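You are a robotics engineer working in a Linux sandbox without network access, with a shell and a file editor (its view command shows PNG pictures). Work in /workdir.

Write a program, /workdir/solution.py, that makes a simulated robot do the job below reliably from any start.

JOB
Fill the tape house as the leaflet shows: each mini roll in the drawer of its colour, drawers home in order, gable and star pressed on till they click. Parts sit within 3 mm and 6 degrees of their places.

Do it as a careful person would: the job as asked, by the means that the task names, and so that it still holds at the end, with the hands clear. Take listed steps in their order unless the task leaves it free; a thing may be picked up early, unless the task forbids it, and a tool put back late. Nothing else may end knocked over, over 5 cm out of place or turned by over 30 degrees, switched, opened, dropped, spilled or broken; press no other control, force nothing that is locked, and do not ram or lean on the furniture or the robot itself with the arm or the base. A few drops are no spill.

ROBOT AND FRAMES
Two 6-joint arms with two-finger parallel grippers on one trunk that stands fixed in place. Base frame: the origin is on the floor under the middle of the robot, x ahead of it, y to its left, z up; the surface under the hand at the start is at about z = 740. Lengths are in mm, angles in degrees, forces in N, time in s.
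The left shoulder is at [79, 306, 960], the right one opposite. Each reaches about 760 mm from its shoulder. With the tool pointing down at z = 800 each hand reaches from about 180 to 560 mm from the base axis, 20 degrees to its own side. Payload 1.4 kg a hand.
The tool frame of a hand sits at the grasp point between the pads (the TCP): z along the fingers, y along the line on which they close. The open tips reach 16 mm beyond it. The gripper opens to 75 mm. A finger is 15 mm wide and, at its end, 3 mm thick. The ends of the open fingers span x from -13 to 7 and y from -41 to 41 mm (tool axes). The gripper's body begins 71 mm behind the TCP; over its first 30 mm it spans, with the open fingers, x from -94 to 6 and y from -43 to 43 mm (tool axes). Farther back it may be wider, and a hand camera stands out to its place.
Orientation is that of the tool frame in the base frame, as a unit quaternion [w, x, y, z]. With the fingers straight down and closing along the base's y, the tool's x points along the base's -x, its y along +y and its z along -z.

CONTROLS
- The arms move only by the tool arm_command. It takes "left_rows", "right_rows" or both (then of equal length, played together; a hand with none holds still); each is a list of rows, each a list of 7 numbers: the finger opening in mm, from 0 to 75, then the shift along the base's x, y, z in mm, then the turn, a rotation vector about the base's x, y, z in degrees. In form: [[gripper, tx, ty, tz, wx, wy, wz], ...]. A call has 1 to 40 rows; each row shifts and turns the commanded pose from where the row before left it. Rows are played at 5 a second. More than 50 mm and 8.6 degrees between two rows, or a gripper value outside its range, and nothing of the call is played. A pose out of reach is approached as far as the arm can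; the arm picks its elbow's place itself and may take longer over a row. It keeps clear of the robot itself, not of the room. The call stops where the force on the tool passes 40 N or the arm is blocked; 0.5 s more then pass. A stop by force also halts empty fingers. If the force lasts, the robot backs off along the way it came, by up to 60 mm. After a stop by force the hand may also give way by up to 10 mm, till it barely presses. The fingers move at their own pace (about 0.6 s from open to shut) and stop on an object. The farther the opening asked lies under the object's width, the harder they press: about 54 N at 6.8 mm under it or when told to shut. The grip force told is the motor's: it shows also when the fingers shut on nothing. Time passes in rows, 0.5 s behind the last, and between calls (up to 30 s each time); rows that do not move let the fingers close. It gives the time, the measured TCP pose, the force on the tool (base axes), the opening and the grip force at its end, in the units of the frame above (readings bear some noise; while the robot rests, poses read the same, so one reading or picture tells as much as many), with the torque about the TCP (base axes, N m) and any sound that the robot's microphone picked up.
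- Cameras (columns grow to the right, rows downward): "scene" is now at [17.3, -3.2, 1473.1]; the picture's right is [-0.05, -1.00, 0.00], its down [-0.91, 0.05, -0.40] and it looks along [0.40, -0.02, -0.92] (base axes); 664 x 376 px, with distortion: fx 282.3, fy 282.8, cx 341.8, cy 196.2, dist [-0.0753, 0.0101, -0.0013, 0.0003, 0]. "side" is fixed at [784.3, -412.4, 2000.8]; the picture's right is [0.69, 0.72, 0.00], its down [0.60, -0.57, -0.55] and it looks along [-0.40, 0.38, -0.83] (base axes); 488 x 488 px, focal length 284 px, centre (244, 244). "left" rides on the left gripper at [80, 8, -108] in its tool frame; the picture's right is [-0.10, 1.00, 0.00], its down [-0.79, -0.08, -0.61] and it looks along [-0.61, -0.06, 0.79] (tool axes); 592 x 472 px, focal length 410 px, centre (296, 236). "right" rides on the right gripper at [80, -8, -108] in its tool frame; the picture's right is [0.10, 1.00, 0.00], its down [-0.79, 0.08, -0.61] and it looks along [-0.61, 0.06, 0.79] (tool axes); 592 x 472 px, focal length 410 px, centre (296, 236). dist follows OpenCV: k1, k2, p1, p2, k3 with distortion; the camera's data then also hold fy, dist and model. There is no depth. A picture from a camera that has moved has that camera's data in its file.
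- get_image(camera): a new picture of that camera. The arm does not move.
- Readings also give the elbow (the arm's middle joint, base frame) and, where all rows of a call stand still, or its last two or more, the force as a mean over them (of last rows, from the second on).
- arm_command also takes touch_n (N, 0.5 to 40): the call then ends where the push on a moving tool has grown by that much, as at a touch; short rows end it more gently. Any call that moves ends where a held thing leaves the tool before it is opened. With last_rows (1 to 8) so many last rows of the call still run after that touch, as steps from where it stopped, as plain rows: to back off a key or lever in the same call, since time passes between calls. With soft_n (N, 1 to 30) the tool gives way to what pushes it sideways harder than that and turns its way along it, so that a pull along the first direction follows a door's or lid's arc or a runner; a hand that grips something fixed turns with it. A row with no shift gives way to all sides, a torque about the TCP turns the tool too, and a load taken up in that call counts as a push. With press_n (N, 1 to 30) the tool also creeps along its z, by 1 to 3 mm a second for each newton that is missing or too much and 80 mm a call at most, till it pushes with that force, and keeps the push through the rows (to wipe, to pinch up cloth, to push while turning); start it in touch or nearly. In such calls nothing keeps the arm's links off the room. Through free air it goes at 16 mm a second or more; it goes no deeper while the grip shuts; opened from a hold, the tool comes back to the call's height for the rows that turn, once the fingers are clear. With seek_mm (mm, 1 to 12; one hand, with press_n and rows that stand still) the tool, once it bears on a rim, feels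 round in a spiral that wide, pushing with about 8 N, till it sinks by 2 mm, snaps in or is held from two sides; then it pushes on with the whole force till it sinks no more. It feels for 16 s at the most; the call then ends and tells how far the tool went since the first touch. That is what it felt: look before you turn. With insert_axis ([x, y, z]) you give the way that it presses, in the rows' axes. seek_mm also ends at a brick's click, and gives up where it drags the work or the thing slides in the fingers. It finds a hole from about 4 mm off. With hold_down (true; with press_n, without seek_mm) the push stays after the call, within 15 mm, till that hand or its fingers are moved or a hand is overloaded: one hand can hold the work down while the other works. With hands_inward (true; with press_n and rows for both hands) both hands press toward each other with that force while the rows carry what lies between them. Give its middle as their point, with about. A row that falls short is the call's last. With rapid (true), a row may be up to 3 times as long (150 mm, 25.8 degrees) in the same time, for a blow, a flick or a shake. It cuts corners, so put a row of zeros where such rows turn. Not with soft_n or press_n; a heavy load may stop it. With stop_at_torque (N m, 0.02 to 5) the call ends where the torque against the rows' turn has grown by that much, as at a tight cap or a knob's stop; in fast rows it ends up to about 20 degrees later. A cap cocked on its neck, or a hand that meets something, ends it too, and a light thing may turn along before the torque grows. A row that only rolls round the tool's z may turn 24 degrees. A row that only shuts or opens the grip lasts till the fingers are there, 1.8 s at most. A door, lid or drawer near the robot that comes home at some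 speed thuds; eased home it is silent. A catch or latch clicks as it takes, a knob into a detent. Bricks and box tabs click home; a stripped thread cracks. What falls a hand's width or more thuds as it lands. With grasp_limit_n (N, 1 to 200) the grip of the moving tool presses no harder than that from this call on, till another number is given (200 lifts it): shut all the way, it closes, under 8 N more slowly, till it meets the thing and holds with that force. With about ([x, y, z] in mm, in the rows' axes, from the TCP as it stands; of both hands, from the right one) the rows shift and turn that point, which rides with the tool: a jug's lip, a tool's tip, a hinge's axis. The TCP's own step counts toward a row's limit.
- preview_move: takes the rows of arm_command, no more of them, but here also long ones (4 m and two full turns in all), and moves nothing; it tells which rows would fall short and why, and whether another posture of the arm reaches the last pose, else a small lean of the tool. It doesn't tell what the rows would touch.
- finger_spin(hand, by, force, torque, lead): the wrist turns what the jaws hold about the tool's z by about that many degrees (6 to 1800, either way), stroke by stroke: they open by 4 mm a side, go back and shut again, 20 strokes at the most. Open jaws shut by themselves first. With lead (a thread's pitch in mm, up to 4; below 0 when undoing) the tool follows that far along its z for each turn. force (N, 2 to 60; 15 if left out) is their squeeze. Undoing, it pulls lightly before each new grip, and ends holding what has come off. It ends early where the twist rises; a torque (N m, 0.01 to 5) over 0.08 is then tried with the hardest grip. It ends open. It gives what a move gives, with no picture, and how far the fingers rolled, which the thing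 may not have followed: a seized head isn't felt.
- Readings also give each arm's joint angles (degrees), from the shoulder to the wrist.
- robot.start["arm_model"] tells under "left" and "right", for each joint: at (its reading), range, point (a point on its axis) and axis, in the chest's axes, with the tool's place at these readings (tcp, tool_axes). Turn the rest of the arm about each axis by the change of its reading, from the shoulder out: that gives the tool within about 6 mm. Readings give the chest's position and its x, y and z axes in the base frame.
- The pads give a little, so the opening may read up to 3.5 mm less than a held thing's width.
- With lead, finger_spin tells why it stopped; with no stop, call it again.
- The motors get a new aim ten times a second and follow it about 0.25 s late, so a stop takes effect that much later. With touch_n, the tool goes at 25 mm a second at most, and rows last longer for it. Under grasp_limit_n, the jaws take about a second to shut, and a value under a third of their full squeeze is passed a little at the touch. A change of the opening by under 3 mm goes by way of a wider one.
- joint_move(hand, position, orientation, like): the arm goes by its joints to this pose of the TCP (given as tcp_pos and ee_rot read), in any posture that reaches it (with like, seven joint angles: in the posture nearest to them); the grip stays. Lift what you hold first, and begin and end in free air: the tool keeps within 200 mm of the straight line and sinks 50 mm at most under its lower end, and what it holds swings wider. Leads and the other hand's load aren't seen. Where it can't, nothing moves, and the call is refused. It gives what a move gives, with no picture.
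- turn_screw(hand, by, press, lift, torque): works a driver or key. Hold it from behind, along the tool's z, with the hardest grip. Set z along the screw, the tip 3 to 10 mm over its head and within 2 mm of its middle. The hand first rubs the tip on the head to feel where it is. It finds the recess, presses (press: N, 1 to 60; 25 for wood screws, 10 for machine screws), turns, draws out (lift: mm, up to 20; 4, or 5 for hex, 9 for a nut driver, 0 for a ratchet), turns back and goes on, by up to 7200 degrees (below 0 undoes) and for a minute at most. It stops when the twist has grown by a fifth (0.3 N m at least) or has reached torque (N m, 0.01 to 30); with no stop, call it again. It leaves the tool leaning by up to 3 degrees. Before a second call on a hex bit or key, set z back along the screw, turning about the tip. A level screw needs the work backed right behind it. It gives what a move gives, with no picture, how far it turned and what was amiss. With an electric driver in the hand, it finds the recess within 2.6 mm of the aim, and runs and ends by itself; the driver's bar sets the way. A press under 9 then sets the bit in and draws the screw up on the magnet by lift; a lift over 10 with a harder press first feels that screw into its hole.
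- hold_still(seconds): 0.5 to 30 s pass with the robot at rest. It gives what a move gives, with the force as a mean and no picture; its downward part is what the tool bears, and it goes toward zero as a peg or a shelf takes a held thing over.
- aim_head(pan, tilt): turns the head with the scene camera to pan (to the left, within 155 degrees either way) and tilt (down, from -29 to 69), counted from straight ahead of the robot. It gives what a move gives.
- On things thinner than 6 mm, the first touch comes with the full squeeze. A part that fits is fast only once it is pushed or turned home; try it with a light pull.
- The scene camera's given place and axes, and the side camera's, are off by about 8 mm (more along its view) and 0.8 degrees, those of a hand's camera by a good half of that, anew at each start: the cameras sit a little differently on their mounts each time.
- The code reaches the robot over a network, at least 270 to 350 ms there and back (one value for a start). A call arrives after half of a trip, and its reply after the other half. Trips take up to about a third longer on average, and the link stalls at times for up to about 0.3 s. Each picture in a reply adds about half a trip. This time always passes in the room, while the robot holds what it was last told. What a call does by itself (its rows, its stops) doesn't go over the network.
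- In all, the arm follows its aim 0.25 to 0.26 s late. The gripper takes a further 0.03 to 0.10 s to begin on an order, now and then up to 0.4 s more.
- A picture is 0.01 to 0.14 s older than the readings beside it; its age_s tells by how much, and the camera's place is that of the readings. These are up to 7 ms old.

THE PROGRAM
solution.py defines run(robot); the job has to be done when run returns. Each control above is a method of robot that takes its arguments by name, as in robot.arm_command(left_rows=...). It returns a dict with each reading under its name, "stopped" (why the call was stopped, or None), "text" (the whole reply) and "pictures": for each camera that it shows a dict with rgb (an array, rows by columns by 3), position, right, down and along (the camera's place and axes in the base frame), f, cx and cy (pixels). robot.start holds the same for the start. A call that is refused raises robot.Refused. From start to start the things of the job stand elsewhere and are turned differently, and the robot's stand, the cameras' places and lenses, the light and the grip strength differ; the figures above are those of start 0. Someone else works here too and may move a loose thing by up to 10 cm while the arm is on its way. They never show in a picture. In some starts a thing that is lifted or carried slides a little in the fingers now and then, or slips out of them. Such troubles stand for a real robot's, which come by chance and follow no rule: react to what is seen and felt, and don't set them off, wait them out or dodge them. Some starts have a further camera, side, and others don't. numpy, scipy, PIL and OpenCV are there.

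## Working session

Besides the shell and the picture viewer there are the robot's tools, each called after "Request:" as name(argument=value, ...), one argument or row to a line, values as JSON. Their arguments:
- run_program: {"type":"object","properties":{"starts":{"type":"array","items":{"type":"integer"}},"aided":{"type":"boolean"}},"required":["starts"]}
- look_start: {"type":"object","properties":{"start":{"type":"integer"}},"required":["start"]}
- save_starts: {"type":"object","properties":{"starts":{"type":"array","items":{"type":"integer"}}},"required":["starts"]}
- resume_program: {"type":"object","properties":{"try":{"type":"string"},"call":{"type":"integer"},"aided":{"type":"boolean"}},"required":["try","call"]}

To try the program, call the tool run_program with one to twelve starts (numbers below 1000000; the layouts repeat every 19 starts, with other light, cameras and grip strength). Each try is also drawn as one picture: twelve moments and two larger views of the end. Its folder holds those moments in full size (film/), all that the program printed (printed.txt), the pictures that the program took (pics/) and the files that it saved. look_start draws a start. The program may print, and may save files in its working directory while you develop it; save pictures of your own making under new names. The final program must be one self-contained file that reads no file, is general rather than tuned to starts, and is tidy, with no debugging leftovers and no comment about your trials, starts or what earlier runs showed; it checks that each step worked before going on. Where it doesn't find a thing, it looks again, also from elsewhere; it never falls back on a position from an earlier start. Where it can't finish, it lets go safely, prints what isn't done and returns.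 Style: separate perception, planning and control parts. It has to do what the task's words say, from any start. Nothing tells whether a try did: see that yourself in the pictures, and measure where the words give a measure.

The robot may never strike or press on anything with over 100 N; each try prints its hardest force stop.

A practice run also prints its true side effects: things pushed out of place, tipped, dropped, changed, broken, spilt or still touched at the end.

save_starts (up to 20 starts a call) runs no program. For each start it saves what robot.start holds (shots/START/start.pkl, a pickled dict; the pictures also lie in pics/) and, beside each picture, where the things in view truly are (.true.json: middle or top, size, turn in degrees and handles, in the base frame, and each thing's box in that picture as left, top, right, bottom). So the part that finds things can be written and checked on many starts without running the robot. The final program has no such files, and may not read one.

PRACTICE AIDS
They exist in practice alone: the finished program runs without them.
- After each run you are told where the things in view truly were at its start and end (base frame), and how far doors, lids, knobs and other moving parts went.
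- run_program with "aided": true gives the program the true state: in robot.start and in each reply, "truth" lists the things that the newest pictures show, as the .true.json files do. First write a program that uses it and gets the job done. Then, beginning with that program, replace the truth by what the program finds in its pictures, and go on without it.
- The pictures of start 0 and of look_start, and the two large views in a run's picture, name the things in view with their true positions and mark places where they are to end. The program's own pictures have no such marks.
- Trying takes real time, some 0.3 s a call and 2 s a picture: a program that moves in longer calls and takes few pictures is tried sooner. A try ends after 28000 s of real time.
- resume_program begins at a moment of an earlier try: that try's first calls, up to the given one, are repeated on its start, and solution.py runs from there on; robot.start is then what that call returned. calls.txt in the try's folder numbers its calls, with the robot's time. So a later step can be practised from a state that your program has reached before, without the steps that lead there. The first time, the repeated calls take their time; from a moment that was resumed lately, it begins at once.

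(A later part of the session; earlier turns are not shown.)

```bash
cd /workdir/dev; cat src/60_routes.py src/80_survey.py src/85_job.py; cat e9.py
```

```text
# =============================================================================
# Planning: room around the arm, and routes through it
# =============================================================================

def balls(points, radius):
    return np.c_[points, np.full(len(points), radius)]


FINGER_BALLS = np.vstack([balls(finger.skin, 0.0) for finger in FINGERS.values()])
BODY_BALLS = np.vstack([balls(box(np.linspace(-82, -6, 5), np.linspace(-44, 44, 6), (-78, -92)), 13.0),
                        balls(box([-44], [0], (-115, -140, -165)), 42.0), balls(box((0, 25, 50), [0], [-122]), 15.0),
                        balls(box((76, 86), (-8, 8), (-106, -118)), 14.0)])
FINGER_SIDES = np.repeat(list(FINGERS), [len(finger.skin) for finger in FINGERS.values()])
FAR = 40.0
# The robot's body, as the height and the front of a low part and a high part.
TRUNK = ((860.0, 170.0), (1000.0, 90.0))


def placed(things):
    """Things as obstacles: shapes with poses."""
    return [(thing.shape, thing.pose) for thing in things]


def skin_of(things, frame):
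    """Points all over some things, in a frame."""
    return np.vstack([np.zeros((0, 3)), *(carry(inverse(frame) @ thing.pose, thing.shape.skin) for thing in things)])


def room_among(obstacles, points, radii=0.0):
    """For each row of points, the least distance of their balls from any obstacle."""
    radii = np.broadcast_to(radii, points.shape[1])
    room = np.full(len(points), FAR)
    low, high = points.min(axis=1) - radii.max(), points.max(axis=1) + radii.max()
    for shape, place in obstacles:
        corners = carry(place, box(*shape.bulk.bounds.T))
        bottom, top = corners.min(axis=0) - 0.7 * FAR, corners.max(axis=0) + 0.7 * FAR
        rows = np.flatnonzero(((low < top) & (high > bottom)).all(axis=1))
        near = points[rows]
        row, column = np.nonzero(((near + radii[:, None] > bottom) & (near - radii[:, None] < top)).all(axis=2))
        if len(row):
            gaps = shape.bulk.distance(carry(inverse(place), near[row, column])) - radii[column]
            np.minimum.at(room, rows[row], gaps)
    return room


class Space:
    """The room that an arm, and what it holds, has among the things."""

    def __init__(self, world, arm, ignore=(), with_other_hand=False):
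        self.world, self.arm = world, arm
        load = skin_of([thing for thing in world.things if thing.root is arm and thing not in ignore], arm.pose)
        self.carried = np.vstack([FINGER_BALLS, BODY_BALLS, balls(load, 0.0)])
        self.obstacles = placed(thing for thing in world.things if thing.root is not arm and thing not in ignore)
        self.obstacles += [part for other in world.arms if with_other_hand and other is not arm
                           for part in hand_parts(other.pose, other.opening)]

    def balls(self, tools, joints, openings):
        """The centres of the balls that fill the load, the hand and the forearm, and their radii."""
        frames = self.arm.frames(joints)
        hand = carry(tools, self.carried[:, :3])
        hand[:, :len(FINGER_SIDES)] += FINGER_SIDES[:, None] * (tools[:, :3, 1] * openings[:, None] / 2)[:, None]
        links = [carry(frames[2], box([FOREARM[0] / 2], [0], (0, 65, 130, 195))),
                 carry(frames[3], [(0, 0, 0), (0, 0, 50)])]
        return np.concatenate([hand, *links], axis=1), np.r_[self.carried[:, 3], np.full(6, 45.0)]

    def room(self, tools, openings, least_slack=1.5):
        """The room at each tool pose: below zero in a collision or out of reach."""
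        joints = self.arm.solve(tools)
        room = np.full(len(tools), -50.0)
        able = slack(joints) > least_slack
        if able.any():
            points, radii = self.balls(tools[able], joints[able], np.broadcast_to(openings, len(tools))[able])
            inside = self.world.inside_rims(points) + RIM_WIDTH - radii
            as_read = carry(self.arm.chain.tool(joints[able]), BODY_BALLS[:, :3])
            ahead = [np.maximum(as_read[..., 2] - top, as_read[..., 0] - front) for top, front in TRUNK]
            room[able] = np.min([room_among(self.obstacles, points, radii), inside.min(axis=1),
                                 (np.min(ahead, axis=0) - BODY_BALLS[:, 3]).min(axis=1) + 5.0,
                                 (points[..., 2] - radii).min(axis=1) - TABLE], axis=0)
        return room


def to_polar(arm, tool):
    """A tool pose as bearing, radius and height from the shoulder's axis, twist, and two angles of swing."""
    x, y, _ = tool[:3, 3] - arm.chain.shoulder
    bearing = math.degrees(math.atan2(y, x))
    hand = turn("z", -bearing) @ tool @ FINGERS_DOWN
    twist = yaw_of(hand)
    return np.r_[bearing, math.hypot(x, y), tool[2, 3], twist, turn_vector((turn("z", -twist) @ hand)[:3, :3])[:2]]


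def from_polar(arm, polar):
    bearing, radius, height, twist = polar.T[:4]
    swing = identities([len(polar)])
    swing[:, :3, :3] = Rotation.from_rotvec(np.c_[polar[:, 4:], np.zeros(len(polar))], degrees=True).as_matrix()
    return upright(*arm.chain.shoulder[:2], height, bearing) @ upright(radius, 0, 0, twist) @ swing @ FINGERS_DOWN


POLAR_SCALE = np.array([7.5, 1.0, 1.0, 3.0, 4.0, 4.0])


def route(space, start, goal, opening, wanted_room=12.0):
    """Tool poses that lead from start to goal clear of all things, low where possible; None if there is no way."""
    arm = space.arm
    ends = np.array([to_polar(arm, start), to_polar(arm, goal)])
    lifts, pulls = grid((0, 30, 65, 100, 150, 210), (0, 70, 160))
    detours = np.c_[np.zeros(len(lifts)), -pulls, lifts, np.zeros((len(lifts), 3))][1:]
    nodes = np.vstack([ends, *(end + detours for end in ends)])
    nodes = np.vstack([nodes, *(np.c_[nodes[2:, :3], np.tile(end[3:], (len(nodes) - 2, 1))] for end in ends)])
    nodes = nodes[np.sort(np.unique(np.c_[nodes, np.arange(len(nodes)) == 1].round(), axis=0, return_index=True)[1])]
    least_slack = min(1.5, slack(arm.solve(start)) - 1.0)
    rooms = space.room(from_polar(arm, nodes), opening, least_slack)
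    if rooms[1] <= -50:
        return None
    ends_room = rooms[:2].clip(None, wanted_room)
    nodes = nodes[(rooms > wanted_room) | (np.arange(len(nodes)) < 2)]
    lengths = np.linalg.norm((nodes[:, None] - nodes) * POLAR_SCALE, axis=2)
    costs, legs = lengths + 30.0, {}
    while True:
        way = shortest_way(costs)
        if way is None:
            return None
        for a, b in zip(way, way[1:]):
            if (a, b) not in legs:
                leg = np.linspace(nodes[a], nodes[b], int(lengths[a, b] / 14) + 2)
                from_ends = np.linalg.norm((leg[:, None] - ends) * POLAR_SCALE, axis=2)
                needed = np.where(from_ends < 45, ends_room - 1.0, (ends_room - 1.0).clip(0) + 0.15 * (from_ends - 45))
                legs[a, b] = from_polar(arm, leg)
                if (space.room(legs[a, b], opening, least_slack) < needed.min(axis=1).clip(None, wanted_room))[1:].any():
                    costs[a, b] = np.inf
                    break
        else:
            return np.concatenate([legs[a, b] for a, b in zip(way, way[1:])])


def shortest_way(costs):
    """The cheapest chain of nodes from node 0 to node 1."""
    total, before = np.full(len(costs), np.inf), np.zeros(len(costs), int)
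    total[0] = 0.0
    for _ in range(4):
        through = total[:, None] + costs
        better = through.min(axis=0) < total
        total[better], before[better] = through.min(axis=0)[better], through.argmin(axis=0)[better]
    way = [1]
    while np.isfinite(total[1]) and way[0] != 0:
        way.insert(0, before[way[0]])
    return way if way[0] == 0 else None


def best_view(world, weights, highest_only=False):
    """The arm and tool pose from which the most of the weighted table spots show, and how well each one does."""
    options = []
    wanted = np.flatnonzero(weights > 0.03 * weights.max())
    stations = ((280, 1000), (430, 960), (380, 900), (520, 940), (550, 890))[:2 if highest_only else None]
    bearings, yaws, tilts = grid(np.arange(-42, 43, 14), (-60, -30, 0, 30, 60), (0, 15, 30))
    for arm in world.arms:
        tools = np.concatenate([upright(*arm.chain.shoulder[:2], height, bearings) @ shift(radius)
                                @ pointing(yaws, tilts) for radius, height in stations])
        if arm.chain.side not in world.rims:
            tools = tools[arm.chain.side * (tools[:, 1, 3] - arm.chain.shoulder[1]) < -30]
        tools = tools[Space(world, arm).room(tools, arm.opening) > 25]
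        points = carry(inverse(tools @ arm.mount), TABLE_SPOTS[wanted])
        across, down = (points[..., k] / points[..., 2].clip(1) for k in (0, 1))
        inside = (np.abs(across) < 0.62) & (down > -0.48) & (down < np.where(np.abs(across) > 0.3, 0.4, -0.05))
        scores = inside * plainness(points)
        for k in np.argsort(-(scores @ weights[wanted]))[:40]:
            shown = np.zeros(len(weights))
            shown[wanted] = scores[k]
            for thing in world.things:
                if thing.shape not in SMALL and shown.any():
                    back = inverse(thing.pose)
                    eye = (back @ tools[k] @ arm.mount)[:3, 3]
                    shown[shown > 0] *= ~thing.shape.bulk.hides(carry(back, TABLE_SPOTS[shown > 0]), eye)
            way = np.abs(arm.solve(tools[k]) - arm.joints).max()
            options.append((shown @ weights / (1 + way / 200), arm, tools[k], shown))
    return max(options, key=lambda option: option[0])[1:]
# =============================================================================
# The job: finding the kit
# =============================================================================

LARGE = ((LEAFLET, LEAFLET), (FULL_HOLDER, HOLDER), (FULL_BLOCK, BLOCK), (HOUSE, HOUSE))


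def missing_shapes(world):
    """The shapes of which not all things have been found for certain."""
    small = [shape for shape in SMALL
             if sum(thing.seen > 1 for colour, thing in world.coloured(shape).items() if colour) < len(COLOURS)]
    return small + [shape for shape, part in LARGE
                    if not any(thing.seen > (shape is not LEAFLET) for thing in world.of(part))]


def first_looks(world, arm):
    """Calibrates an arm's camera, and looks for the table's rim and the leaflet from well above all things."""
    world.calibrate(arm, arm.picture())
    arm.set_grip(0.0)
    picture = arm.picture()
    world.calibrate(arm, picture)
    world.observe(arm, picture, missing_shapes(world))
    side = arm.chain.side
    above = upright(*arm.chain.shoulder[:2], 990.0, -12.0 * side) @ shift(290.0)
    for yaw in (30.0, 50.0):
        if side not in world.rims:
            arm.travel(above @ pointing(side * yaw, 5.0), alone=False)
            arm.look(*missing_shapes(world))
    arm.travel(shift(60.0, -70.0 * side) @ above @ pointing(-8.0 * side, 28.0), alone=False)
    arm.look(*missing_shapes(world))


def spots_near(place, radius):
    return np.linalg.norm(TABLE_SPOTS[:, :2] - place[:2, 3], axis=1) < radius


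def look_around(world, weights, wanted):
    """Takes the picture that shows most of the weighted table spots."""
    weights = weights * (world.inside_rims(TABLE_SPOTS) > 15)
    arm, tool, shown = best_view(world, weights, highest_only=not world.of(LEAFLET))
    world.unseen *= 1 - 0.4 * shown
    other = world.arms[arm is world.arms[0]]
    with contextlib.suppress(NoWay):
        arm.travel(tool, alone=gap(other.pose, tool) < 330)
        arm.look(*wanted)


def survey(world):
    """Looks over the table until the whole kit is known, and names its parts."""
    for arm in world.arms:
        first_looks(world, arm)
    for _ in range(30):
        if not missing_shapes(world):
            break
        unsure = sum(spots_near(thing.pose, 40) for thing in world.things if thing.seen < 2)
        look_around(world, world.unseen * (1 + 4 * unsure), missing_shapes(world))
    else:
        raise Trouble("not all parts of the kit can be found")
    kit = {(shape, colour): thing for shape in SMALL for colour, thing in world.coloured(shape).items() if colour}
    for shape in (HOUSE, HOLDER, BLOCK, LEAFLET):
        kit[shape] = max(world.of(shape), key=lambda thing: thing.seen)
    kit.update({part.shape: part for stand in (HOLDER, BLOCK) for part in world.borne_by(kit[stand])})
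    for key, thing in kit.items():
        thing.name = thing.colour or NOUNS[key]
    for thing in list(world.things):
        if not thing.name and not thing.bearer:
            world.remove(thing)
    return kit


def find(world, thing):
    """Looks for a thing that has gone missing, from where it was last seen outward."""
    world.unseen[:] = 1.0
    for count in range(14):
        if not thing.missed:
            return
        near = sum(spots_near(thing.pose, radius) for radius in (45, 110, 110 + 25 * count ** 1.5))
        look_around(world, world.unseen * near ** 2, [world.sought_as(thing)])
    if thing.missed:
        raise Trouble(f"the {thing} cannot be found")
# =============================================================================
# The job
# =============================================================================

def required(plan, what):
    if plan is None:
        raise Trouble(f"there is no way to {what}")
    return plan


class Job:
    """The steps of the job. Each starts from the things as they are known, so each can be tried again."""

    def __init__(self, world):
        self.world = world
        self.kit = survey(world)
        self.house = self.kit[HOUSE]
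        self.homes = {self.house: WORK_PLACE, **{self.kit[shape]: self.kit[shape].pose for shape in (HOLDER, BLOCK)}}

    def work_zone(self):
        return WORK_ZONE, self.house.pose if astray(self.house.pose) < 30 else WORK_PLACE

    def in_work_zone(self, thing):
        return room_among([self.work_zone()], skin_of([thing], np.eye(4))[None])[0] < 0

    def clear(self, thing, shunned=()):
        carry_out(thing, required(plan_clearing(self.world, thing, [self.work_zone(), *shunned]), f"move the {thing}"))

    def slide(self, thing, move):
        """Slides a thing, or else first lifts what is in its way."""
        for blocker in move.blockers:
            self.clear(blocker, [swept(self.world, thing, move, 40.0)])
        if not move.blockers:
            slide(thing, move)

    def bring_house(self):
        for _ in range(12):
            if astray(self.house.pose) < 22:
                return
            self.slide(self.house, required(plan_house_slide(self.world, self.house), "bring the house within reach"))
        raise Trouble("the house does not come within reach")

    def clear_work_zone(self, but=None):
        for thing in self.world.things:
            if thing.shape in SMALL and not thing.bearer and thing is not but and self.in_work_zone(thing):
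                self.clear(thing)

    def fetch(self, thing):
        """Draws a small part nearer, and slides large things out of its way, till it can be taken."""
        for _ in range(14):
            if graspable(self.world, thing):
                return
            move = plan_fetching(self.world, thing)
            if move:
                self.slide(thing, move)
            else:
                self.make_way(*required(plan_way(self.world, thing), f"get at the {thing}"))
        raise Trouble(f"the {thing} does not come within reach")

    def make_way(self, thing, way):
        home = self.homes[thing]
        zones = [way] if thing is self.house else [way, self.work_zone()]

        def score(places):
            return 3.0 * intrusion(zones, thing.shape, places) + 0.2 * displacement(thing.shape, places, home)

        move = plan_slide(self.world, thing, shoves(self.world, thing, home), score, 5.0)
        self.slide(thing, required(move, f"move the {thing} aside"))

    def gather(self):
        """Brings near those small parts that could not be taken with the house at its work place."""
        world = self.world
        parts = [thing for thing in world.things if thing.shape in SMALL and not thing.bearer]
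        for thing in sorted(parts, key=lambda thing: remoteness(world, thing.pose[None])[0]):
            if not handy(world, self.house, thing):
                self.fetch(thing)
                self.clear(thing)

    def fill(self, colour):
        world, roll, drawer = self.world, self.kit[ROLL, colour], self.kit[DRAWER, colour]
        if roll.bearer is drawer:
            return
        self.clear_work_zone(but=drawer)
        self.fetch(roll)
        for _ in range(6):
            ready = plan_stowing(world, self.house, drawer)[0] < 60
            move = ready and plan_drop(world, roll, drawer)
            if move and (move.cost < 60 or at_station(self.house, drawer)):
                yaw = yaw_of(inverse(drawer.pose) @ move.goal)
                pick(move.arm, roll, move.grasp)
                return drop_in(move.arm, drawer, yaw)
            if ready and at_station(self.house, drawer):
                self.clear(roll)
            else:
                self.present(drawer)
        raise Trouble(f"the {roll} and its drawer do not come together")

    def present(self, drawer):
        self.fetch(drawer)
        move = plan_station(self.world, self.house, drawer)
        if move:
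            carry_out(drawer, move)
        else:
            self.clear(drawer)

    def stow(self, colour):
        world, drawer = self.world, self.kit[DRAWER, colour]
        if drawer.bearer is not self.house:
            self.bring_house()
            self.fill(colour)
            for _ in range(3):
                if plan_stowing(world, self.house, drawer)[0] > 60:
                    self.present(drawer)
            _, arm, side = plan_stowing(world, self.house, drawer)
            pick(required(arm, f"put the {drawer} in"), drawer, STOWING_GRASP)
            Entry(arm, self.house, side).run()
        arm = min(world.arms, key=lambda one: gap(one.pose, drawer.pose))
        push_home(arm, self.house, drawer)

    def recover(self):
        """Empties the hands and finds what is missed, so that any step can begin."""
        for arm in self.world.arms:
            if arm.load and arm.opening < arm.grasp.width - 6.0:
                lose(arm)
            if arm.load:
                set_down(arm, required(plan_setting_down(self.world, arm), f"set the {arm.load} down"))
        for thing in self.kit.values():
            if thing.missed >= LOST and not thing.bearer and thing.shape is not LEAFLET:
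                find(self.world, thing)

    def persist(self, step, *arguments):
        for left in range(TRIES, -1, -1):
            try:
                self.recover()
                return step(*arguments)
            except Trouble:
                if not left:
                    raise


TRIES = 8
def main(robot):
    trace('carry_out','slide','pick','set_down','drop_in','Entry.run','push_home','clasp','release','Job.fill','Job.stow','find','lose','Job.make_way','Job.fetch','Job.bring_house')
    W=World();L,R=[Arm(robot,h,W) for h in('left','right')]
    J=Job(W);dump(W,'world.pkl');J.persist(J.gather);J.persist(J.bring_house)
    for c in COLOURS[:NC]: J.persist(J.stow,c)
NC=8
TRIES=2
```

```bash
cd /workdir/dev; cat src/30_kinematics.py; cat rec.py; cat mock.py; cat mk.sh e
```

```text
# =============================================================================
# Kinematics: the arm as drawn, and as it truly stands
# =============================================================================

JOINT_LOW = np.array([-148.0, -88.0, 28.0, -88.0, 2.0, -118.0])
JOINT_HIGH = np.array([173.0, 118.0, 175.0, 88.0, 178.0, 118.0])
UPPER_ARM, FOREARM, WRIST_LINK = 264.0, np.array([-60.0, 245.0]), 74.0
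FLANGE_TO_TOOL = shift(44.0, 0.0, 166.3)
LINK_MASSES = ((1.47, (0, 0, 130)), (0.98, (-50, 0, 125)), (0.47, (-35, 0, 55)), (0.4, (0, 0, 10)),
               (0.55, (0, 0, 75)))
FINGERS_DOWN = turn("y", 180.0)


def pointing(yaw, tilt, roll=0.0):
    """The tool pointing down, tilted toward the direction yaw and rolled about its own z."""
    return turn("z", yaw) @ turn("y", np.negative(tilt)) @ turn("z", roll) @ FINGERS_DOWN


class Chain:
    """One arm's links. Side is +1 for the left arm and -1 for the right, its mirror image."""

    def __init__(self, side, chest):
        self.side = side
        self.shoulder = np.add(chest, (60.0, 300.0 * side, 0.0))
        mirror = np.diag([1.0, side, 1.0, 1.0])
        self.mount = mirror @ from_step([79.7, 7.8, -107.9, -28.44, -31.38, 91.77]) @ np.diag([side, 1.0, 1.0, 1.0])

    def frames(self, joints):
        """The frames of the six joints and of the tool."""
        q = np.moveaxis(joints, -1, 0)
        links = (pose(self.shoulder) @ turn("z", -self.side * q[0]),
                 shift(20.0) @ turn("y", q[1]),
                 shift(z=UPPER_ARM) @ turn("y", q[2]),
                 shift(FOREARM[0], 0.0, FOREARM[1]) @ turn("y", q[3]),
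                 shift(z=WRIST_LINK) @ turn("x", self.side * (90 - q[4])),
                 turn("z", -self.side * q[5]),
                 FLANGE_TO_TOOL)
        return list(itertools.accumulate(links, np.matmul))

    def tool(self, joints):
        return self.frames(joints)[-1]

    def axes(self, frames):
        """The directions about which the joints' angles grow."""
        signs = (-self.side, 1, 1, 1, -self.side, -self.side)
        return [sign * frame[..., :3, k] for frame, sign, k in zip(frames, signs, (2, 1, 1, 1, 0, 2))]

    def twists(self, frames):
        """The step about the origin that a degree of each joint gives, as six columns."""
        axes = np.array(self.axes(frames))
        return np.c_[np.radians(np.cross([frame[:3, 3] for frame in frames[:6]], axes)), axes].T

    def loads(self, joints):
        """The torque (N m) that the arm's own weight puts on each joint."""
        frames = self.frames(joints)
        axes = self.axes(frames)
        loads, moment, mass = np.zeros(np.shape(joints)), 0.0, 0.0
        for k in range(5, 0, -1):
            link_mass, centre = LINK_MASSES[k - 1]
            mass += link_mass
            moment = moment + link_mass * (frames[k] @ (*centre, 1.0))[..., :3]
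            lever = moment - mass * frames[k][..., :3, 3]
            loads[..., k] = 9.81e-3 * (lever[..., 0] * axes[k][..., 1] - lever[..., 1] * axes[k][..., 0])
        return loads

    def solve(self, tool):
        """The joint angles for tool poses. Where the arm is too short, the elbow is past its limit by as much."""
        wrist = (tool @ inverse(FLANGE_TO_TOOL))[..., :3, 3] - self.shoulder
        azimuth = np.degrees(np.arctan2(wrist[..., 1], wrist[..., 0]))
        hand = turn("z", -azimuth) @ tool @ FINGERS_DOWN
        pitch = np.arctan2(hand[..., 0, 2], hand[..., 2, 2])
        sway = np.degrees(np.arcsin(-hand[..., 1, 2].clip(-1, 1)))
        roll = np.degrees(np.arctan2(hand[..., 1, 0], hand[..., 1, 1]))
        out = np.hypot(wrist[..., 0], wrist[..., 1]) - 20.0 + WRIST_LINK * np.sin(pitch)
        up = wrist[..., 2] + WRIST_LINK * np.cos(pitch)
        forearm = np.linalg.norm(FOREARM)
        cosine = (out ** 2 + up ** 2 - UPPER_ARM ** 2 - forearm ** 2) / (2 * UPPER_ARM * forearm)
        bend = np.arccos(cosine.clip(-1, 1))
        lift = np.arctan2(out, up) - np.arctan2(forearm * np.sin(bend), UPPER_ARM + forearm * np.cos(bend))
        elbow = bend - np.arctan2(*FOREARM)
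        return np.stack([-self.side * azimuth, np.degrees(lift), np.degrees(elbow) - 100 * (cosine - 1).clip(0),
                         np.degrees(pitch - lift - elbow) + 180, 90 + self.side * sway, self.side * roll], axis=-1)

    def sharpen(self, joints, position):
        """Coarsely read joint angles, corrected by the finer reading of the tool's position."""
        frames = self.frames(joints)
        rates = (step_map(pose(-frames[-1][:3, 3])) @ self.twists(frames))[:3]
        miss = position - frames[-1][:3, 3]
        return joints + rates.T @ np.linalg.solve(rates @ rates.T + 2.0 * np.eye(3), miss)


def slack(joints):
    """How many degrees are left to the nearest joint limit."""
    return np.minimum(joints - JOINT_LOW, JOINT_HIGH - joints).min(axis=-1)


def unstretched(joints, least=21.0):
    """Rows of joint angles with the elbow kept from going straight, which shortens the arm by next to nothing."""
    bent = joints + np.outer((least - joints[:, 2].clip(13.8)).clip(0), (0, -0.49, 0, -0.51, 0, 0))
    bent[:, 2] = bent[:, 2].clip(least)
    return bent


class ArmModel:
    """Where a hand truly is, given its motors' readings and the faults estimated so far."""

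    OFFSETS, FLEX, BASE, MOUNT, WANDER = (slice(k, k + 6) for k in range(0, 30, 6))
    EXPECTED = np.r_[np.zeros(6), 0, 0.05, 0.2, 0.35, 0.8, 0, 0, 0, 0, 0, -0.8, 0, np.zeros(12)]
    WANDER_SPREAD = np.array([0.5, 0.5, 0.5, 0.08, 0.08, 0.08])
    SPREAD = np.r_[1.5, 1.5, 2, 3, 2, 2.5, 0.01, 0.05, 0.15, 0.4, 0.6, 0.01, 10, 10, 10, 0.4, 0.8, 0.1,
                   2.5, 2.5, 5, 0.5, 0.5, 0.5, WANDER_SPREAD]
    BACKLASH = np.array([0.14, 0.04, 0.02, 0.02, 0.06, 0.05])

    def __init__(self, name, chest, estimate):
        self.name = name
        self.chain = Chain(1 if name == "left" else -1, chest)
        self.estimate = estimate
        self.slot = estimate.add(self.EXPECTED, self.SPREAD)
        self.joints = None
        self.heading = np.zeros(6)
        self.travelled = 0.0
        self.opening = MAX_OPENING
        self.known = None, None

    def read(self, joints, opening):
        if self.joints is not None:
            self.heading = (self.heading + (joints - self.joints) / self.BACKLASH).clip(-1, 1)
            self.travelled += np.linalg.norm(joints - self.joints)
        self.joints, self.opening = joints, max(0.0, opening)

    @property
    def faults(self):
        return self.estimate.mean[self.slot]

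    @property
    def base(self):
        return pose(self.chain.shoulder) @ from_step(self.faults[self.BASE]) @ pose(-self.chain.shoulder)

    def bending(self, joints):
        return self.faults[self.OFFSETS] + self.faults[self.FLEX] * self.chain.loads(joints)

    def frames(self, joints, heading=0.0):
        base = self.base
        frames = [base @ f for f in self.chain.frames(joints + self.bending(joints) - self.BACKLASH * heading)]
        frames[-1] = frames[-1] @ from_step(self.faults[self.WANDER])
        return frames

    def solve(self, tool):
        """The readings at which the tool truly has these poses, backlash aside."""
        true = self.chain.solve(inverse(self.base) @ tool @ inverse(from_step(self.faults[self.WANDER])))
        return true - self.bending(true - self.bending(true))

    @property
    def pose(self):
        state = self.joints.tobytes(), self.faults.tobytes()
        if state != self.known[0]:
            self.known = state, self.frames(self.joints, self.heading)[-1]
        return self.known[1]

    @property
    def mount(self):
        return self.chain.mount @ from_step(self.faults[self.MOUNT])

    @property
    def camera(self):
        return self.pose @ self.mount

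    def rates(self):
        """The tool's step about the origin for a unit of each unknown."""
        frames = self.frames(self.joints, self.heading)
        twists = self.chain.twists(frames)
        block = np.hstack([twists, twists * self.chain.loads(self.joints), step_map(pose(self.chain.shoulder)),
                           np.zeros((6, 6)), step_map(frames[-1])])
        return self.estimate.columns(self.slot, block)

    def mount_rates(self):
        """The same for the camera, as far as it does not move with the tool."""
        return self.estimate.columns(self.slot[self.MOUNT], step_map(self.camera))

    def forget_wander(self):
        """What the model leaves unexplained fades as the arm moves on."""
        kept = 0.9 * math.exp(-self.travelled / 40)
        self.estimate.fade(self.slot[self.WANDER], kept, self.WANDER_SPREAD * math.sqrt(1 - kept ** 2))
        self.travelled = 0.0


# ---- dev only: recorder ----
import pickle, time, traceback, zlib
np.set_printoptions(precision=1, suppress=True, linewidth=200)
class Rec:
    def __init__(s, robot):
        s.robot = robot; s.start = robot.start; s.Refused = robot.Refused; s.n = 0; s.t = 0
        s.f = open('log.pkl', 'wb'); s.out = open('notes.txt', 'w'); s.put('start', {}, robot.start)
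    def put(s, name, kw, r):
        d = {k: v for k, v in r.items() if k not in ('arm_model', 'pictures')}
        d['pictures'] = {c: {k: (zlib.crc32(np.ascontiguousarray(v).tobytes()) if k == 'rgb' else v) for k, v in p.items()} for c, p in r.get('pictures', {}).items()}
        s.last = r; s.t = r.get('t', s.t)
        pickle.dump((name, kw, d), s.f); s.f.flush()
    def note(s, *a):
        print('[%d %.0f]' % (s.n, s.t), *a, file=s.out, flush=True)
    def __getattr__(s, name):
        def call(**kw):
            r = getattr(s.robot, name)(**kw); s.n += 1; s.put(name, kw, r); return r
        return call
def true_pose(t):
    return upright(t['centre'][0], t['centre'][1], 740, t['yaw'] + 90.) @ shift({'little drawer': 6, 'plywood house': -41.7}.get(t['name'], 0))
def run(robot):
    global REC, note
    REC = robot if hasattr(type(robot), 'note') else Rec(robot); note = REC.note
    try: main(REC)
    except Exception:
        note(traceback.format_exc()); print(traceback.format_exc().splitlines()[-1])
    print('calls', REC.n, 't', REC.t, 'cpu %.0f' % time.process_time())
def dump(world, name):
    pickle.dump(([(NOUNS[t.shape],t.pose,t.seen,t.colour,t.knob_votes) for t in world.things],[a.faults for a in world.arms],world.rims),open(name,'wb'))
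def _short(a):
    if isinstance(a,Thing): return str(a)
    if isinstance(a,Arm): return a.name
    if isinstance(a,Move): return 'Move(%s c%.0f w%.0f tilt%.0f -> %s yaw%.0f %s)'%(a.arm.name,a.cost,a.grasp.width,180-lean_of(a.grasp.seat),a.goal[:2,3].round(),yaw_of(a.goal),[str(b) for b in a.blockers])
    if isinstance(a,Grasp): return 'Grasp(w%.0f tilt%.0f)'%(a.width,180-lean_of(a.seat))
    return a if isinstance(a,(str,int,float)) else ''
def _traced(name,f):
    def g(*a,**k):
        note(name,*[s for s in map(_short,a) if s!=''])
        return f(*a,**k)
    return g
def trace(*names):
    for n in names:
        if '.' in n: c,m=n.split('.');setattr(globals()[c],m,_traced(m,getattr(globals()[c],m)))
        else: globals()[n]=_traced(n,globals()[n])
_watch=watch
def watch(arm,*things):
    try: _watch(arm,*things)
    finally: note('   see',*['%s %s m%d%s'%(t,'%.2f/%.2f'%(t.sighting.support,t.sighting.share) if t.sighting else None,t.missed,' '+str(to_step(inverse(t.seat)@t.place)) if t.bearer else '') for t in things])
_straight=Arm.straight
def straight(s,*goals,**k):
    r=_straight(s,*goals,**k);e=to_step(pose(-goals[-1][:3,3])@s.pose@inverse(goals[-1])@pose(goals[-1][:3,3]))
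    note('   str err',e,'w%.1f'%s.opening,*[l for l in r['text'].split('\n') if 'sound' in l.lower() or 'click' in l.lower()]);return r
Arm.straight=straight
_Tinit=Trouble.__init__
def _ti(s,*a): note('!!',*a);_Tinit(s,*a)
Trouble.__init__=_ti
_nudge=Arm.nudge
def nudge(s,goal,spot,lever):
    e=lambda:(carry(s.pose,spot)-carry(goal,spot));a=s.aim;b=e();_nudge(s,goal,spot,lever);note('   nudge',b,'->',e(),'J',[k+1 for k in range(6) if abs(s.aim-a)[k]>1e-6])
Arm.nudge=nudge
_feel=Entry.feel
def feel(s,*st):
    r=_feel(s,*st);note('   feel',st[-1],'-> %.1f'%r[0],np.array(r[1]));return r
Entry.feel=feel
# planning-level mock: python3 mock.py exp.py layouts... [-v] [-j seed]
import sys,glob,pickle,os,time,traceback,types
os.environ['OPENBLAS_NUM_THREADS']='1'
import numpy as np
def source(L):
    for p in('014','010','009','008'):
        f='/workdir/runs/%s_start%d/world.pkl'%(p,L)
        if os.path.exists(f): return f
SRC=''.join(open(f).read()+'\n\n' for f in sorted(glob.glob('/workdir/dev/src/*.py')))+open('/workdir/dev/rec.py').read()
def build(L,exp,verbose=False,seed=0):
    G={'__name__':'m'};src=SRC+open('/workdir/dev/'+exp).read();open('/tmp/mock_src%d.py'%os.getpid(),'w').write(src)
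    exec(compile(src,'/tmp/mock_src%d.py'%os.getpid(),'exec'),G);g=types.SimpleNamespace(**G)
    T,F,rims=pickle.load(open(source(L),'rb'));LOG=G['LOG']=[]
    def note(*a):
        if str(a[0]).startswith('   '): return
        LOG.append(' '.join(map(str,a)))
        if verbose: print('%.0f'%time.process_time(),LOG[-1])
    G['note']=note;G['print']=note;G['dump']=lambda*a:0
    A=g.Arm;rng=np.random.default_rng(seed)
    def init(s,robot,name,world):
        g.ArmModel.__init__(s,name,np.array([0,0,960.]),world.estimate);s.world=world;s.load=s.grasp=None;s.grip=0;s.pending=0;s.robot=robot;s.force=np.zeros(3)
        if not seed: world.estimate.mean[s.slot]=F[len(world.arms)]
        s.read(s.chain.solve(g.upright(*s.chain.shoulder[:2],1010.,0)@g.shift(200.)@g.FINGERS_DOWN),0);s.aim=s.joints;world.arms.append(s)
    def follow(s,tools,speed=200,grip=None,**o):
        q=s.solve(tools)
        if g.slack(q).min()<0: raise g.Trouble('MOCK limit %s'%q[g.slack(q).argmin()])
        s.read(q[-1],s.opening if grip is None else grip);s.aim=s.joints;return {'text':'click','stopped':None}
    def set_grip(s,grip,**o): s.opening=grip or s.pending;s.pending=0
    def look(s,*w):
        for t in s.world.things: t.sighting=types.SimpleNamespace(support=1,share=1);t.missed=0
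    A.__init__,A.follow,A.set_grip,A.look=init,follow,set_grip,look
    A.check_aim=lambda *a:0
    A.play=lambda s,*a,**k:{'text':'click','stopped':None}
    g.Entry.lodge=lambda s:s.feel(g.NOSED_IN)
    cl=G['clasp']
    def clasp(arm,thing,grasp,*a): arm.pending=grasp.width;cl(arm,thing,grasp,*a)
    G['clasp']=clasp
    SH={'drawer':g.DRAWER,'roll':g.ROLL,'house':g.HOUSE,'gable':g.GABLE,'star':g.STAR,'holder':g.HOLDER,'block':g.BLOCK,'leaflet':g.LEAFLET,"gable's rest":g.HOLDER,"star's block":g.BLOCK}
    def survey(W):
        G['WW']=W;W.rims=rims;kit={};TT=list(T)
        if L==17: TT.append(('drawer',g.upright(801,296,740,61)@g.shift(6),2,'purple',0))
        common=g.shift(*rng.normal(size=2)*5*bool(seed))
        for n,P,seen,c,_ in TT:
            t=W.create(SH[n]);t.seen=seen;t.put_on_table(common@P@g.upright(*rng.normal(size=2)*2*bool(seed),0,rng.normal()*2*bool(seed)),g.sliding(1,1));t.name=n
            if t.shape in g.SMALL: t.name=None;t.tints=[] if isinstance(c,str) or c is None else [c];t.name=c if isinstance(c,str) else t.colour;kit[t.shape,t.name]=t
            else: kit[t.shape]=t
        for sh in g.SMALL:   # old dumps: repair colours
            ts=[t for t in W.of(sh) if kit.get((sh,t.name)) is not t or t.name is None];cs=[c for c in g.COLOURS if (sh,c) not in kit]
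            for t,c in zip(ts,cs): t.name=c;kit[sh,c]=t
        for st,p,seat in g.STANDS.values(): kit[p].put(kit[st],seat,g.floating(.1,.1))
        if g.LEAFLET not in kit: note('no leaflet')
        return kit
    G['survey']=survey
    return G
def one(a):
    L,exp,v,seed=a;t=time.process_time();G=build(L,exp,v,seed);err=''
    try: G['main'](types.SimpleNamespace(Refused=KeyError))
    except G['Trouble'] as e: err='TROUBLE '+str(e)
    except Exception: err=traceback.format_exc()[-700:]
    import top,cv2;cv2.imwrite('/tmp/top%d.png'%L,top.top(G,G['WW'],title='L%d %s'%(L,err[:70])))
    log=G['LOG'];cnt=lambda w:sum(l.startswith(w) for l in log)
    return 'L%d/%d cpu%.0f carry%d slide%d stow%d !!%d %s %s'%(L,seed,time.process_time()-t,cnt('carry_out'),100*sum(l.startswith('slide') and ' w0 ' in l and ('drawer' in l[:22] or 'roll' in l[:22]) for l in log)+cnt('slide'),cnt('run'),cnt('!!'),err,[l for l in log if l.startswith(('Not done','!!'))][-1:] if not err else '')
if __name__=='__main__':
    a=sys.argv[2:];v='-v' in a;seed=int(a[a.index('-j')+1]) if '-j' in a else 0
    Ls=[int(x) for x in (a[:a.index('-j')] if '-j' in a else a) if x.isdigit()] or range(19)
    if v: [print(one((L,sys.argv[1],v,seed))) for L in Ls]
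    else:
        from multiprocessing import Pool
        for r in Pool(2).imap(one,[(L,sys.argv[1],v,seed) for L in Ls]): print(r,flush=True)
cd /workdir; (for f in dev/src/*.py; do cat $f; echo; echo; done; for f in rec.py "$@"; do cat dev/$f; done) > solution.py; python3 -c "import solution" && rm -rf __pycache__
#!/bin/sh
# apply an edit script from stdin
cd /workdir/dev; (echo "from ed import *"; cat) | python3 -
```

```bash
cd /workdir/dev; cat src/40_vision.py
```

```text
# =============================================================================
# Perception: edges in a hand camera's picture, matched with the shapes
# =============================================================================

def edge_grain(slope_x, slope_y):
    """How clearly edges run in which direction, as vectors at twice their normals' angle."""
    xx, yy, xy = (np.einsum("ijk,ijk->ij", a, b)
                  for a, b in ((slope_x, slope_x), (slope_y, slope_y), (slope_x, slope_y)))
    strength = xx + yy + CLEAR_EDGE ** 2
    return np.dstack([(xx - yy) / strength, 2 * xy / strength])


def blurred(image, width):
    return cv2.GaussianBlur(image, (0, 0), width)


def doubled(normals):
    return np.c_[normals[:, 0] ** 2 - normals[:, 1] ** 2, 2 * normals[:, 0] * normals[:, 1]]


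def slopes(image):
    return cv2.Scharr(image, -1, 1, 0, scale=1 / 32), cv2.Scharr(image, -1, 0, 1, scale=1 / 32)


CLEAR_EDGE = 0.03
EDGE_NOISE = 1.2
TONE_MIX = np.array([[0.4, 0.45, 0.15], [1.0, -1.0, 0.0], [-0.5, -0.5, 1.0]], np.float32)


def camera_of(data):
    return pose(data["position"], np.array([data["right"], data["down"], data["along"]]).T)


class Picture:
    """A hand camera's picture. Poses given to it are in the camera's frame."""

    def __init__(self, data):
        self.rgb = np.ascontiguousarray(data["rgb"])
        self.focal = data["f"]
        self.centre = np.array([data["cx"], data["cy"]]) - 0.5
        self.size = np.array(self.rgb.shape[1::-1])
        self.tone = cv2.transform(cv2.log(blurred(self.rgb.astype(np.float32), 0.7) + 20), TONE_MIX)
        self.slopes = slopes(self.tone)

    def grains(self):
        """The edge grain, blurred much and little."""
        grain = edge_grain(*self.slopes)
        return blurred(grain, 2.0), blurred(grain, 0.6)

    def pixels(self, points):
        return points[..., :2] / np.maximum(points[..., 2:], 1.0) * self.focal + self.centre

    def at(self, image, pixels):
        return cv2.remap(image, pixels[None].astype(np.float32), None, cv2.INTER_LINEAR)[0]

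    def sees(self, points, screens):
        """Which points lie in the picture, behind none of the screens (shapes with poses)."""
        pixels = self.pixels(points)
        seen = (points[:, 2] > 20) & (pixels > 3).all(axis=1) & (pixels < self.size - 4).all(axis=1)
        for shape, place in screens:
            centre = carry(place, shape.solids.centre)
            share = (points @ centre / (points ** 2).sum(axis=1)).clip(0, 1)
            near = seen & (np.linalg.norm(points * share[:, None] - centre, axis=1) < shape.solids.radius)
            if near.any():
                back = inverse(place)
                seen[near] = ~shape.solids.hides(carry(back, points[near]), back[:3, 3])
        return seen

    def lines(self, points, directions):
        """For edge points: their pixels, their normals, and how much of their length shows."""
        pixels = self.pixels(points)
        along = self.pixels(points + 0.1 * directions) - pixels
        length = np.linalg.norm(along, axis=1) + 1e-9
        return pixels, np.c_[-along[:, 1], along[:, 0]] / length[:, None], 10 * length * points[:, 2] / self.focal

    def edge_offsets(self, pixels, normals, reach):
        """The way along each normal to the likeliest edge, and that edge's clarity from 0 to 1."""
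        steps = np.linspace(-reach - 1, reach + 1, 4 * math.ceil(reach) + 5)
        spots = (pixels[:, None] + steps[:, None] * normals[:, None]).astype(np.float32)
        slope_x, slope_y = (cv2.remap(s, spots, None, cv2.INTER_CUBIC) for s in self.slopes)
        nx, ny = normals.T[:, :, None, None].astype(np.float32)
        across = np.sqrt(((slope_x * nx + slope_y * ny) ** 2).sum(axis=2))
        along = np.sqrt(((slope_y * nx - slope_x * ny) ** 2).sum(axis=2))[:, 1:-1]
        middle = across[:, 1:-1]
        peak = (middle >= across[:, :-2]) & (middle > across[:, 2:]) & (middle > 1.5 * along)
        clarity = peak * middle ** 2 / (middle ** 2 + (0.7 * CLEAR_EDGE) ** 2)
        rows = np.arange(len(pixels))
        best = (clarity * np.exp(-0.5 * (steps[1:-1] / (0.6 * reach)) ** 2)).argmax(axis=1)
        before, top, after = (across[rows, best + k] for k in range(3))
        refinement = ((after - before) / np.maximum(2 * top - before - after, 1e-9)).clip(-1, 1)
        return steps[best + 1] + refinement * (steps[1] - steps[0]) / 2, clarity[rows, best]

    def contrast(self, channel, high, low, hidden):
        """For each row of point pairs, how plainly a channel is higher at the one than at the other."""
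        values, clear = [], True
        for points in (high, low):
            pixels = self.pixels(points).astype(np.float32)
            values.append(cv2.remap(channel, pixels, None, cv2.INTER_LINEAR))
            clear &= (cv2.remap(1 - hidden, pixels, None, cv2.INTER_NEAREST) > 0) & (points[..., 2] > 50)
        return (clear * (((values[0] - values[1]) / 0.25).clip(0, 1) - 0.4)).sum(axis=1)

    def silhouettes(self, screens, grow):
        mask = np.zeros(self.rgb.shape[:2], np.uint8)
        for shape, place in screens:
            for corners in shape.bulk.corners:
                points = carry(place, corners)
                if (points[:, 2] > 5).all():
                    cv2.fillConvexPoly(mask, cv2.convexHull(self.pixels(points).astype(np.int32)), 1)
        return cv2.dilate(mask, np.ones((2 * grow + 1,) * 2, np.uint8))


class Sighting:
    """A shape fitted to a picture's edges, starting from a guess with a 6 x 6 spread.

    Support is the share of its edges that were found; balance is the same for its worst direction.
    """

    def __init__(self, picture, shape, guess, spread, screens):
        self.picture, self.shape, self.screens = picture, shape, screens
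        self.guess = self.pose = guess
        self.spread = spread + 1e-6 * np.eye(6)
        self.information, self.pull = np.zeros((6, 6)), np.zeros(6)
        self.weights = np.zeros(0)
        self.support = self.evidence = self.balance = 0.0
        self.distance = np.linalg.norm(carry(guess, shape.solids.centre))
        self.coarseness = max(1.0, 0.4 * picture.focal / self.distance)
        self.find_shown()
        if len(self.shown) >= 16:
            self.search()
            self.refine()

    def project(self, chosen):
        points = carry(self.pose, self.shape.points[chosen])
        return points, *self.picture.lines(points, self.shape.directions[chosen] @ self.pose[:3, :3].T)

    def find_shown(self):
        """Notes which edge points show, and what share they are of those that face the camera."""
        points, _, _, length = self.project(slice(None))
        facing = (length > 0.25) & ~self.shape.solids.hides(self.shape.points, inverse(self.pose)[:3, 3])
        self.shown = np.flatnonzero(facing)[self.picture.sees(points[facing], self.screens)]
        self.share = len(self.shown) / max(1, facing.sum())

    def rates(self, chosen, points, normals):
        """Pixels along each normal for a unit step of the shape in its own frame."""
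        slope = np.c_[normals, -(normals * points[:, :2]).sum(axis=1) / points[:, 2]]
        slope = slope * self.picture.focal / points[:, 2:] @ self.pose[:3, :3]
        return np.c_[slope, np.radians(np.cross(self.shape.points[chosen], slope))]

    def search(self):
        """Tries poses all over the spread, where that is wider than an edge's reach."""
        chosen = self.shown[::max(1, len(self.shown) // 90)]
        points, pixels, normals, _ = self.project(chosen)
        root = np.linalg.cholesky(self.spread)
        moves = np.stack([self.rates(chosen, points, np.tile(axis, (len(chosen), 1))) @ root for axis in np.eye(2)], 1)
        width = np.sqrt((moves ** 2).sum(axis=(1, 2)).mean())
        if width < 1.2:
            return
        dice = np.random.default_rng(0)
        tries = np.vstack([np.zeros(6), 1.3 * dice.normal(size=(int(min(4000, 150 + 40 * width ** 2)), 6))])
        moves, pixels, wanted = (np.float32(a) for a in (moves.reshape(-1, 6).T, pixels, doubled(normals).ravel()))
        coarse, fine = self.picture.grains
        for grain, scatter in ((coarse, 0.5), (coarse, 0.3), (fine, 0.2), (fine, 0.1), (fine, 0.0)):
            spots = pixels + (np.float32(tries) @ moves).reshape(len(tries), -1, 2)
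            fits = cv2.remap(grain, spots, None, cv2.INTER_LINEAR).reshape(len(tries), -1) @ wanted / len(chosen)
            best = tries[np.argsort(0.002 * (tries ** 2).sum(axis=1) - fits)[:12]]
            tries = np.vstack([best, np.repeat(best, 20, axis=0) + scatter * dice.normal(size=(240, 6))])
        self.pose = self.pose @ from_step(root @ best[0])

    def refine(self):
        stiffness = np.linalg.inv(self.spread)
        coarseness = self.coarseness
        for reach in (3.5, 3.0, 2.5, 2.0, 2.0):
            if reach in (3.5, 2.5):
                self.find_shown()
                if len(self.shown) < 16:
                    self.support = self.evidence = 0.0
                    return
            points, pixels, normals, _ = self.project(self.shown)
            offsets, clarity = self.picture.edge_offsets(pixels, normals, reach * coarseness)
            self.weights = clarity / (1 + (offsets / (0.5 * reach * coarseness)) ** 2) ** 2
            rates = self.rates(self.shown, points, normals) / coarseness
            self.information = rates.T @ (rates * self.weights[:, None])
            self.pull = rates.T @ (self.weights * offsets / coarseness)
            strayed = to_step(inverse(self.guess) @ self.pose)
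            step = np.linalg.solve(self.information + stiffness, self.pull - stiffness @ strayed)
            self.pose = self.pose @ from_step(step)
            self.pull -= self.information @ step
        self.support, self.evidence = self.weights.mean(), self.weights.sum()
        possible = rates[:, :2].T @ rates[:, :2] + 0.1 * np.eye(2)
        self.balance = np.linalg.eigvals(np.linalg.solve(possible, self.information[:2, :2])).real.min()

    def measurement(self, guess):
        """As a linear measurement of the step from a guess: its rates, its value and its noise."""
        values, vectors = np.linalg.eigh(self.information)
        roots, vectors = np.sqrt(values[values > 1e-3]), vectors[:, values > 1e-3].T
        rates = roots[:, None] * vectors
        value = rates @ to_step(inverse(guess) @ self.pose) + vectors @ self.pull / roots
        floor = np.repeat([0.15, 10.0 / self.shape.solids.radius], 3)
        return rates, value, EDGE_NOISE ** 2 * np.eye(len(roots)) + rates * floor ** 2 @ rates.T

    def knob_votes(self):
        """How well a drawer's knob shows on each of its four sides, from the present front on."""
        votes = np.zeros(4)
        knob = DRAWER.points[:, 0] < -25
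        for k, place in enumerate(self.pose @ turn("z", 90.0 * np.arange(4))):
            points = carry(place, DRAWER.points[knob])
            pixels, normals, length = self.picture.lines(points, DRAWER.directions[knob] @ place[:3, :3].T)
            shown = self.picture.sees(points, [*self.screens, (DRAWER, place)]) & (length > 0.25)
            if shown.sum() > 3:
                offsets, clarity = self.picture.edge_offsets(pixels[shown], normals[shown], 2 * self.coarseness)
                votes[k] = (clarity / (1 + (offsets / self.coarseness) ** 2) ** 2 - 0.25).sum()
        return votes

    def colour(self):
        """The middling colour of the shape's painted spots, if enough of them show."""
        points = carry(self.pose, self.shape.paint)
        points = points[self.picture.sees(points, [*self.screens, (self.shape, self.pose)])]
        if len(points) < 5:
            return None
        return np.median(np.log(self.picture.at(self.picture.rgb, self.picture.pixels(points)) + 8.0), axis=0)


class Finder:
    """Finds where a shape may stand, by the level outline that it has at one height."""

    def __init__(self, shape, level, symmetry, cell, yaw_step, least_score, most):
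        self.shape, self.level, self.symmetry, self.cell = shape, level, symmetry, cell
        self.least_score, self.most = least_score, most
        self.yaws = np.arange(0.0, symmetry, yaw_step) if symmetry else np.zeros(1)
        flat = (np.abs(shape.points[:, 2] - level) < 0.5) & (np.abs(shape.directions[:, 2]) < 0.1)
        self.middle = shift(*(shape.points[flat].min(axis=0) + shape.points[flat].max(axis=0))[:2] / 2)
        self.points, self.directions = carry(inverse(self.middle), shape.points[flat]), shape.directions[flat]
        self.reach = math.ceil(np.linalg.norm(self.points[:, :2], axis=1).max() / cell)

    def plan_view(self, picture, camera, hidden):
        """The edge grain as seen from above at the outline's height, and that view's corner."""
        corner = camera[:2, 3] + 0.35 * SIGHT * camera[:2, 2] / np.linalg.norm(camera[:2, 2]) - 0.7 * SIGHT
        size = (round(1.4 * SIGHT / self.cell),) * 2
        plane = inverse(camera)[:3] @ [[self.cell, 0, corner[0]], [0, self.cell, corner[1]],
                                       [0, 0, TABLE + self.level], [0, 0, 1]]
        lens = np.array([[picture.focal, 0, picture.centre[0]], [0, picture.focal, picture.centre[1]], [0, 0, 1]])
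        tone = blurred(picture.tone, 0.35 * self.cell)
        tone, clear = (cv2.warpPerspective(image, lens @ plane, size, flags=cv2.INTER_LINEAR | cv2.WARP_INVERSE_MAP)
                       for image in (tone, 1 - hidden))
        columns, rows = np.arange(size[0]), np.arange(size[1])[:, None]
        depth = plane[2, 0] * columns + plane[2, 1] * rows + plane[2, 2]
        clear = cv2.erode(clear, np.ones((5, 5), np.uint8)) * ((depth > 60) & (depth < SIGHT))
        return blurred(edge_grain(*(slope * clear[..., None] for slope in slopes(tone))), 0.9), corner

    def candidates(self, picture, camera, hidden):
        """Likely poses on the table, the best first."""
        grain, corner = self.plan_view(picture, camera, hidden)
        grain = cv2.copyMakeBorder(grain, *[self.reach] * 4, cv2.BORDER_CONSTANT).transpose(2, 0, 1).copy()
        height, width = np.subtract(grain.shape[1:], 2 * self.reach)
        scores = []
        for yaw in self.yaws:
            spin = turn("z", yaw)
            cells = np.rint(carry(spin, self.points)[:, :2] / self.cell).astype(int) + self.reach
            stencil = np.zeros((2, 2 * self.reach + 1, 2 * self.reach + 1), np.float32)
            np.add.at(stencil.transpose(2, 1, 0), tuple(cells.T), -doubled(carry(spin, self.directions)) / len(cells))
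            scores.append(sum(cv2.matchTemplate(g, s, cv2.TM_CCORR) for g, s in zip(grain, stencil)))
        best = np.max(scores, axis=0)
        rows, columns = np.nonzero((best == cv2.dilate(best, np.ones((9, 9)))) & (best > self.least_score))
        found = []
        for k in np.argsort(-best[rows, columns]):
            spot = corner + self.cell * np.array([columns[k], rows[k]])
            if (spot > TABLE_AREA[0]).all() and (spot < TABLE_AREA[1]).all():
                yaw = self.yaws[np.argmax([score[rows[k], columns[k]] for score in scores])]
                found.append(upright(*spot, TABLE, yaw) @ inverse(self.middle))
        return found[:self.most]

    def twins(self, place):
        """The poses that share an outline with this one."""
        turns = np.arange(0.0, 360.0, self.symmetry or 360)
        return place @ self.middle @ turn("z", turns) @ inverse(self.middle)


class LeafletFinder(Finder):
    """The leaflet's lower edge tells its heading, and its bright sides tell its place along that edge."""

    def candidates(self, picture, camera, hidden):
        places = [twin for place in super().candidates(picture, camera, hidden) for twin in self.twins(place)
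                  if abs(yaw_of(twin)) < 40 and twin[0, 3] > 550]
        if not places:
            return []
        places = np.concatenate([place @ shift(y=np.arange(-240.0, 240.0, 3.0)) for place in places])
        sides = self.shape.points[(self.shape.points[:, 2] > 0) & (self.shape.points[:, 2] < 200)]
        inner, outer = (carry(inverse(camera) @ places, sides * (1, scale, 1)) for scale in (0.98, 1.02))
        scores = picture.contrast(picture.tone[..., 0], inner, outer, hidden)
        return [places[scores.argmax()]] if scores.max() > 4 else []


def find_rim(picture, camera, hidden, side):
    """The table's wooden rim on the left (+1) or right (-1): how plain it is, its y at x = 0, and its slope."""
    offsets, slants = (values[:, None] for values in grid(np.arange(380.0, 950.0, 3.0), np.arange(-0.16, 0.17, 0.02)))
    x = np.arange(200.0, 850.0, 16.0)
    line = np.stack(np.broadcast_arrays(x, side * offsets + slants * (x - 500), TABLE), axis=-1)
    table, rim = (carry(inverse(camera), line + (0, side * beside, 0)) for beside in (-7.0, 6.0))
    scores = picture.contrast(picture.tone[..., 2], table, rim, hidden)
    inner = np.flatnonzero(scores >= min(scores.max(), max(4.0, 0.7 * scores.max())))
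    inner = inner[offsets[inner, 0] < offsets[inner, 0].min() + 20]
    best = inner[scores[inner].argmax()]
    return scores[best], side * offsets[best, 0] - 500 * slants[best, 0], slants[best, 0]


SIGHT = 600.0
FINDERS = {ROLL: Finder(ROLL, 15.0, 0, 2.0, 0, 0.4, 7), DRAWER: Finder(DRAWER, 26.0, 90, 2.0, 10.0, 0.3, 7),
           HOUSE: Finder(HOUSE, 93.3, 180, 4.0, 4.0, 0.12, 8),
           FULL_HOLDER: Finder(FULL_HOLDER, 16.0, 180, 4.0, 4.0, 0.14, 3),
           FULL_BLOCK: Finder(FULL_BLOCK, 18.0, 180, 2.5, 10.0, 0.14, 4),
           HOLDER: Finder(HOLDER, 16.0, 180, 4.0, 4.0, 0.14, 3), BLOCK: Finder(BLOCK, 18.0, 180, 2.5, 10.0, 0.2, 4),
           LEAFLET: LeafletFinder(LEAFLET, 0.0, 180, 5.0, 3.0, 0.14, 4)}
```

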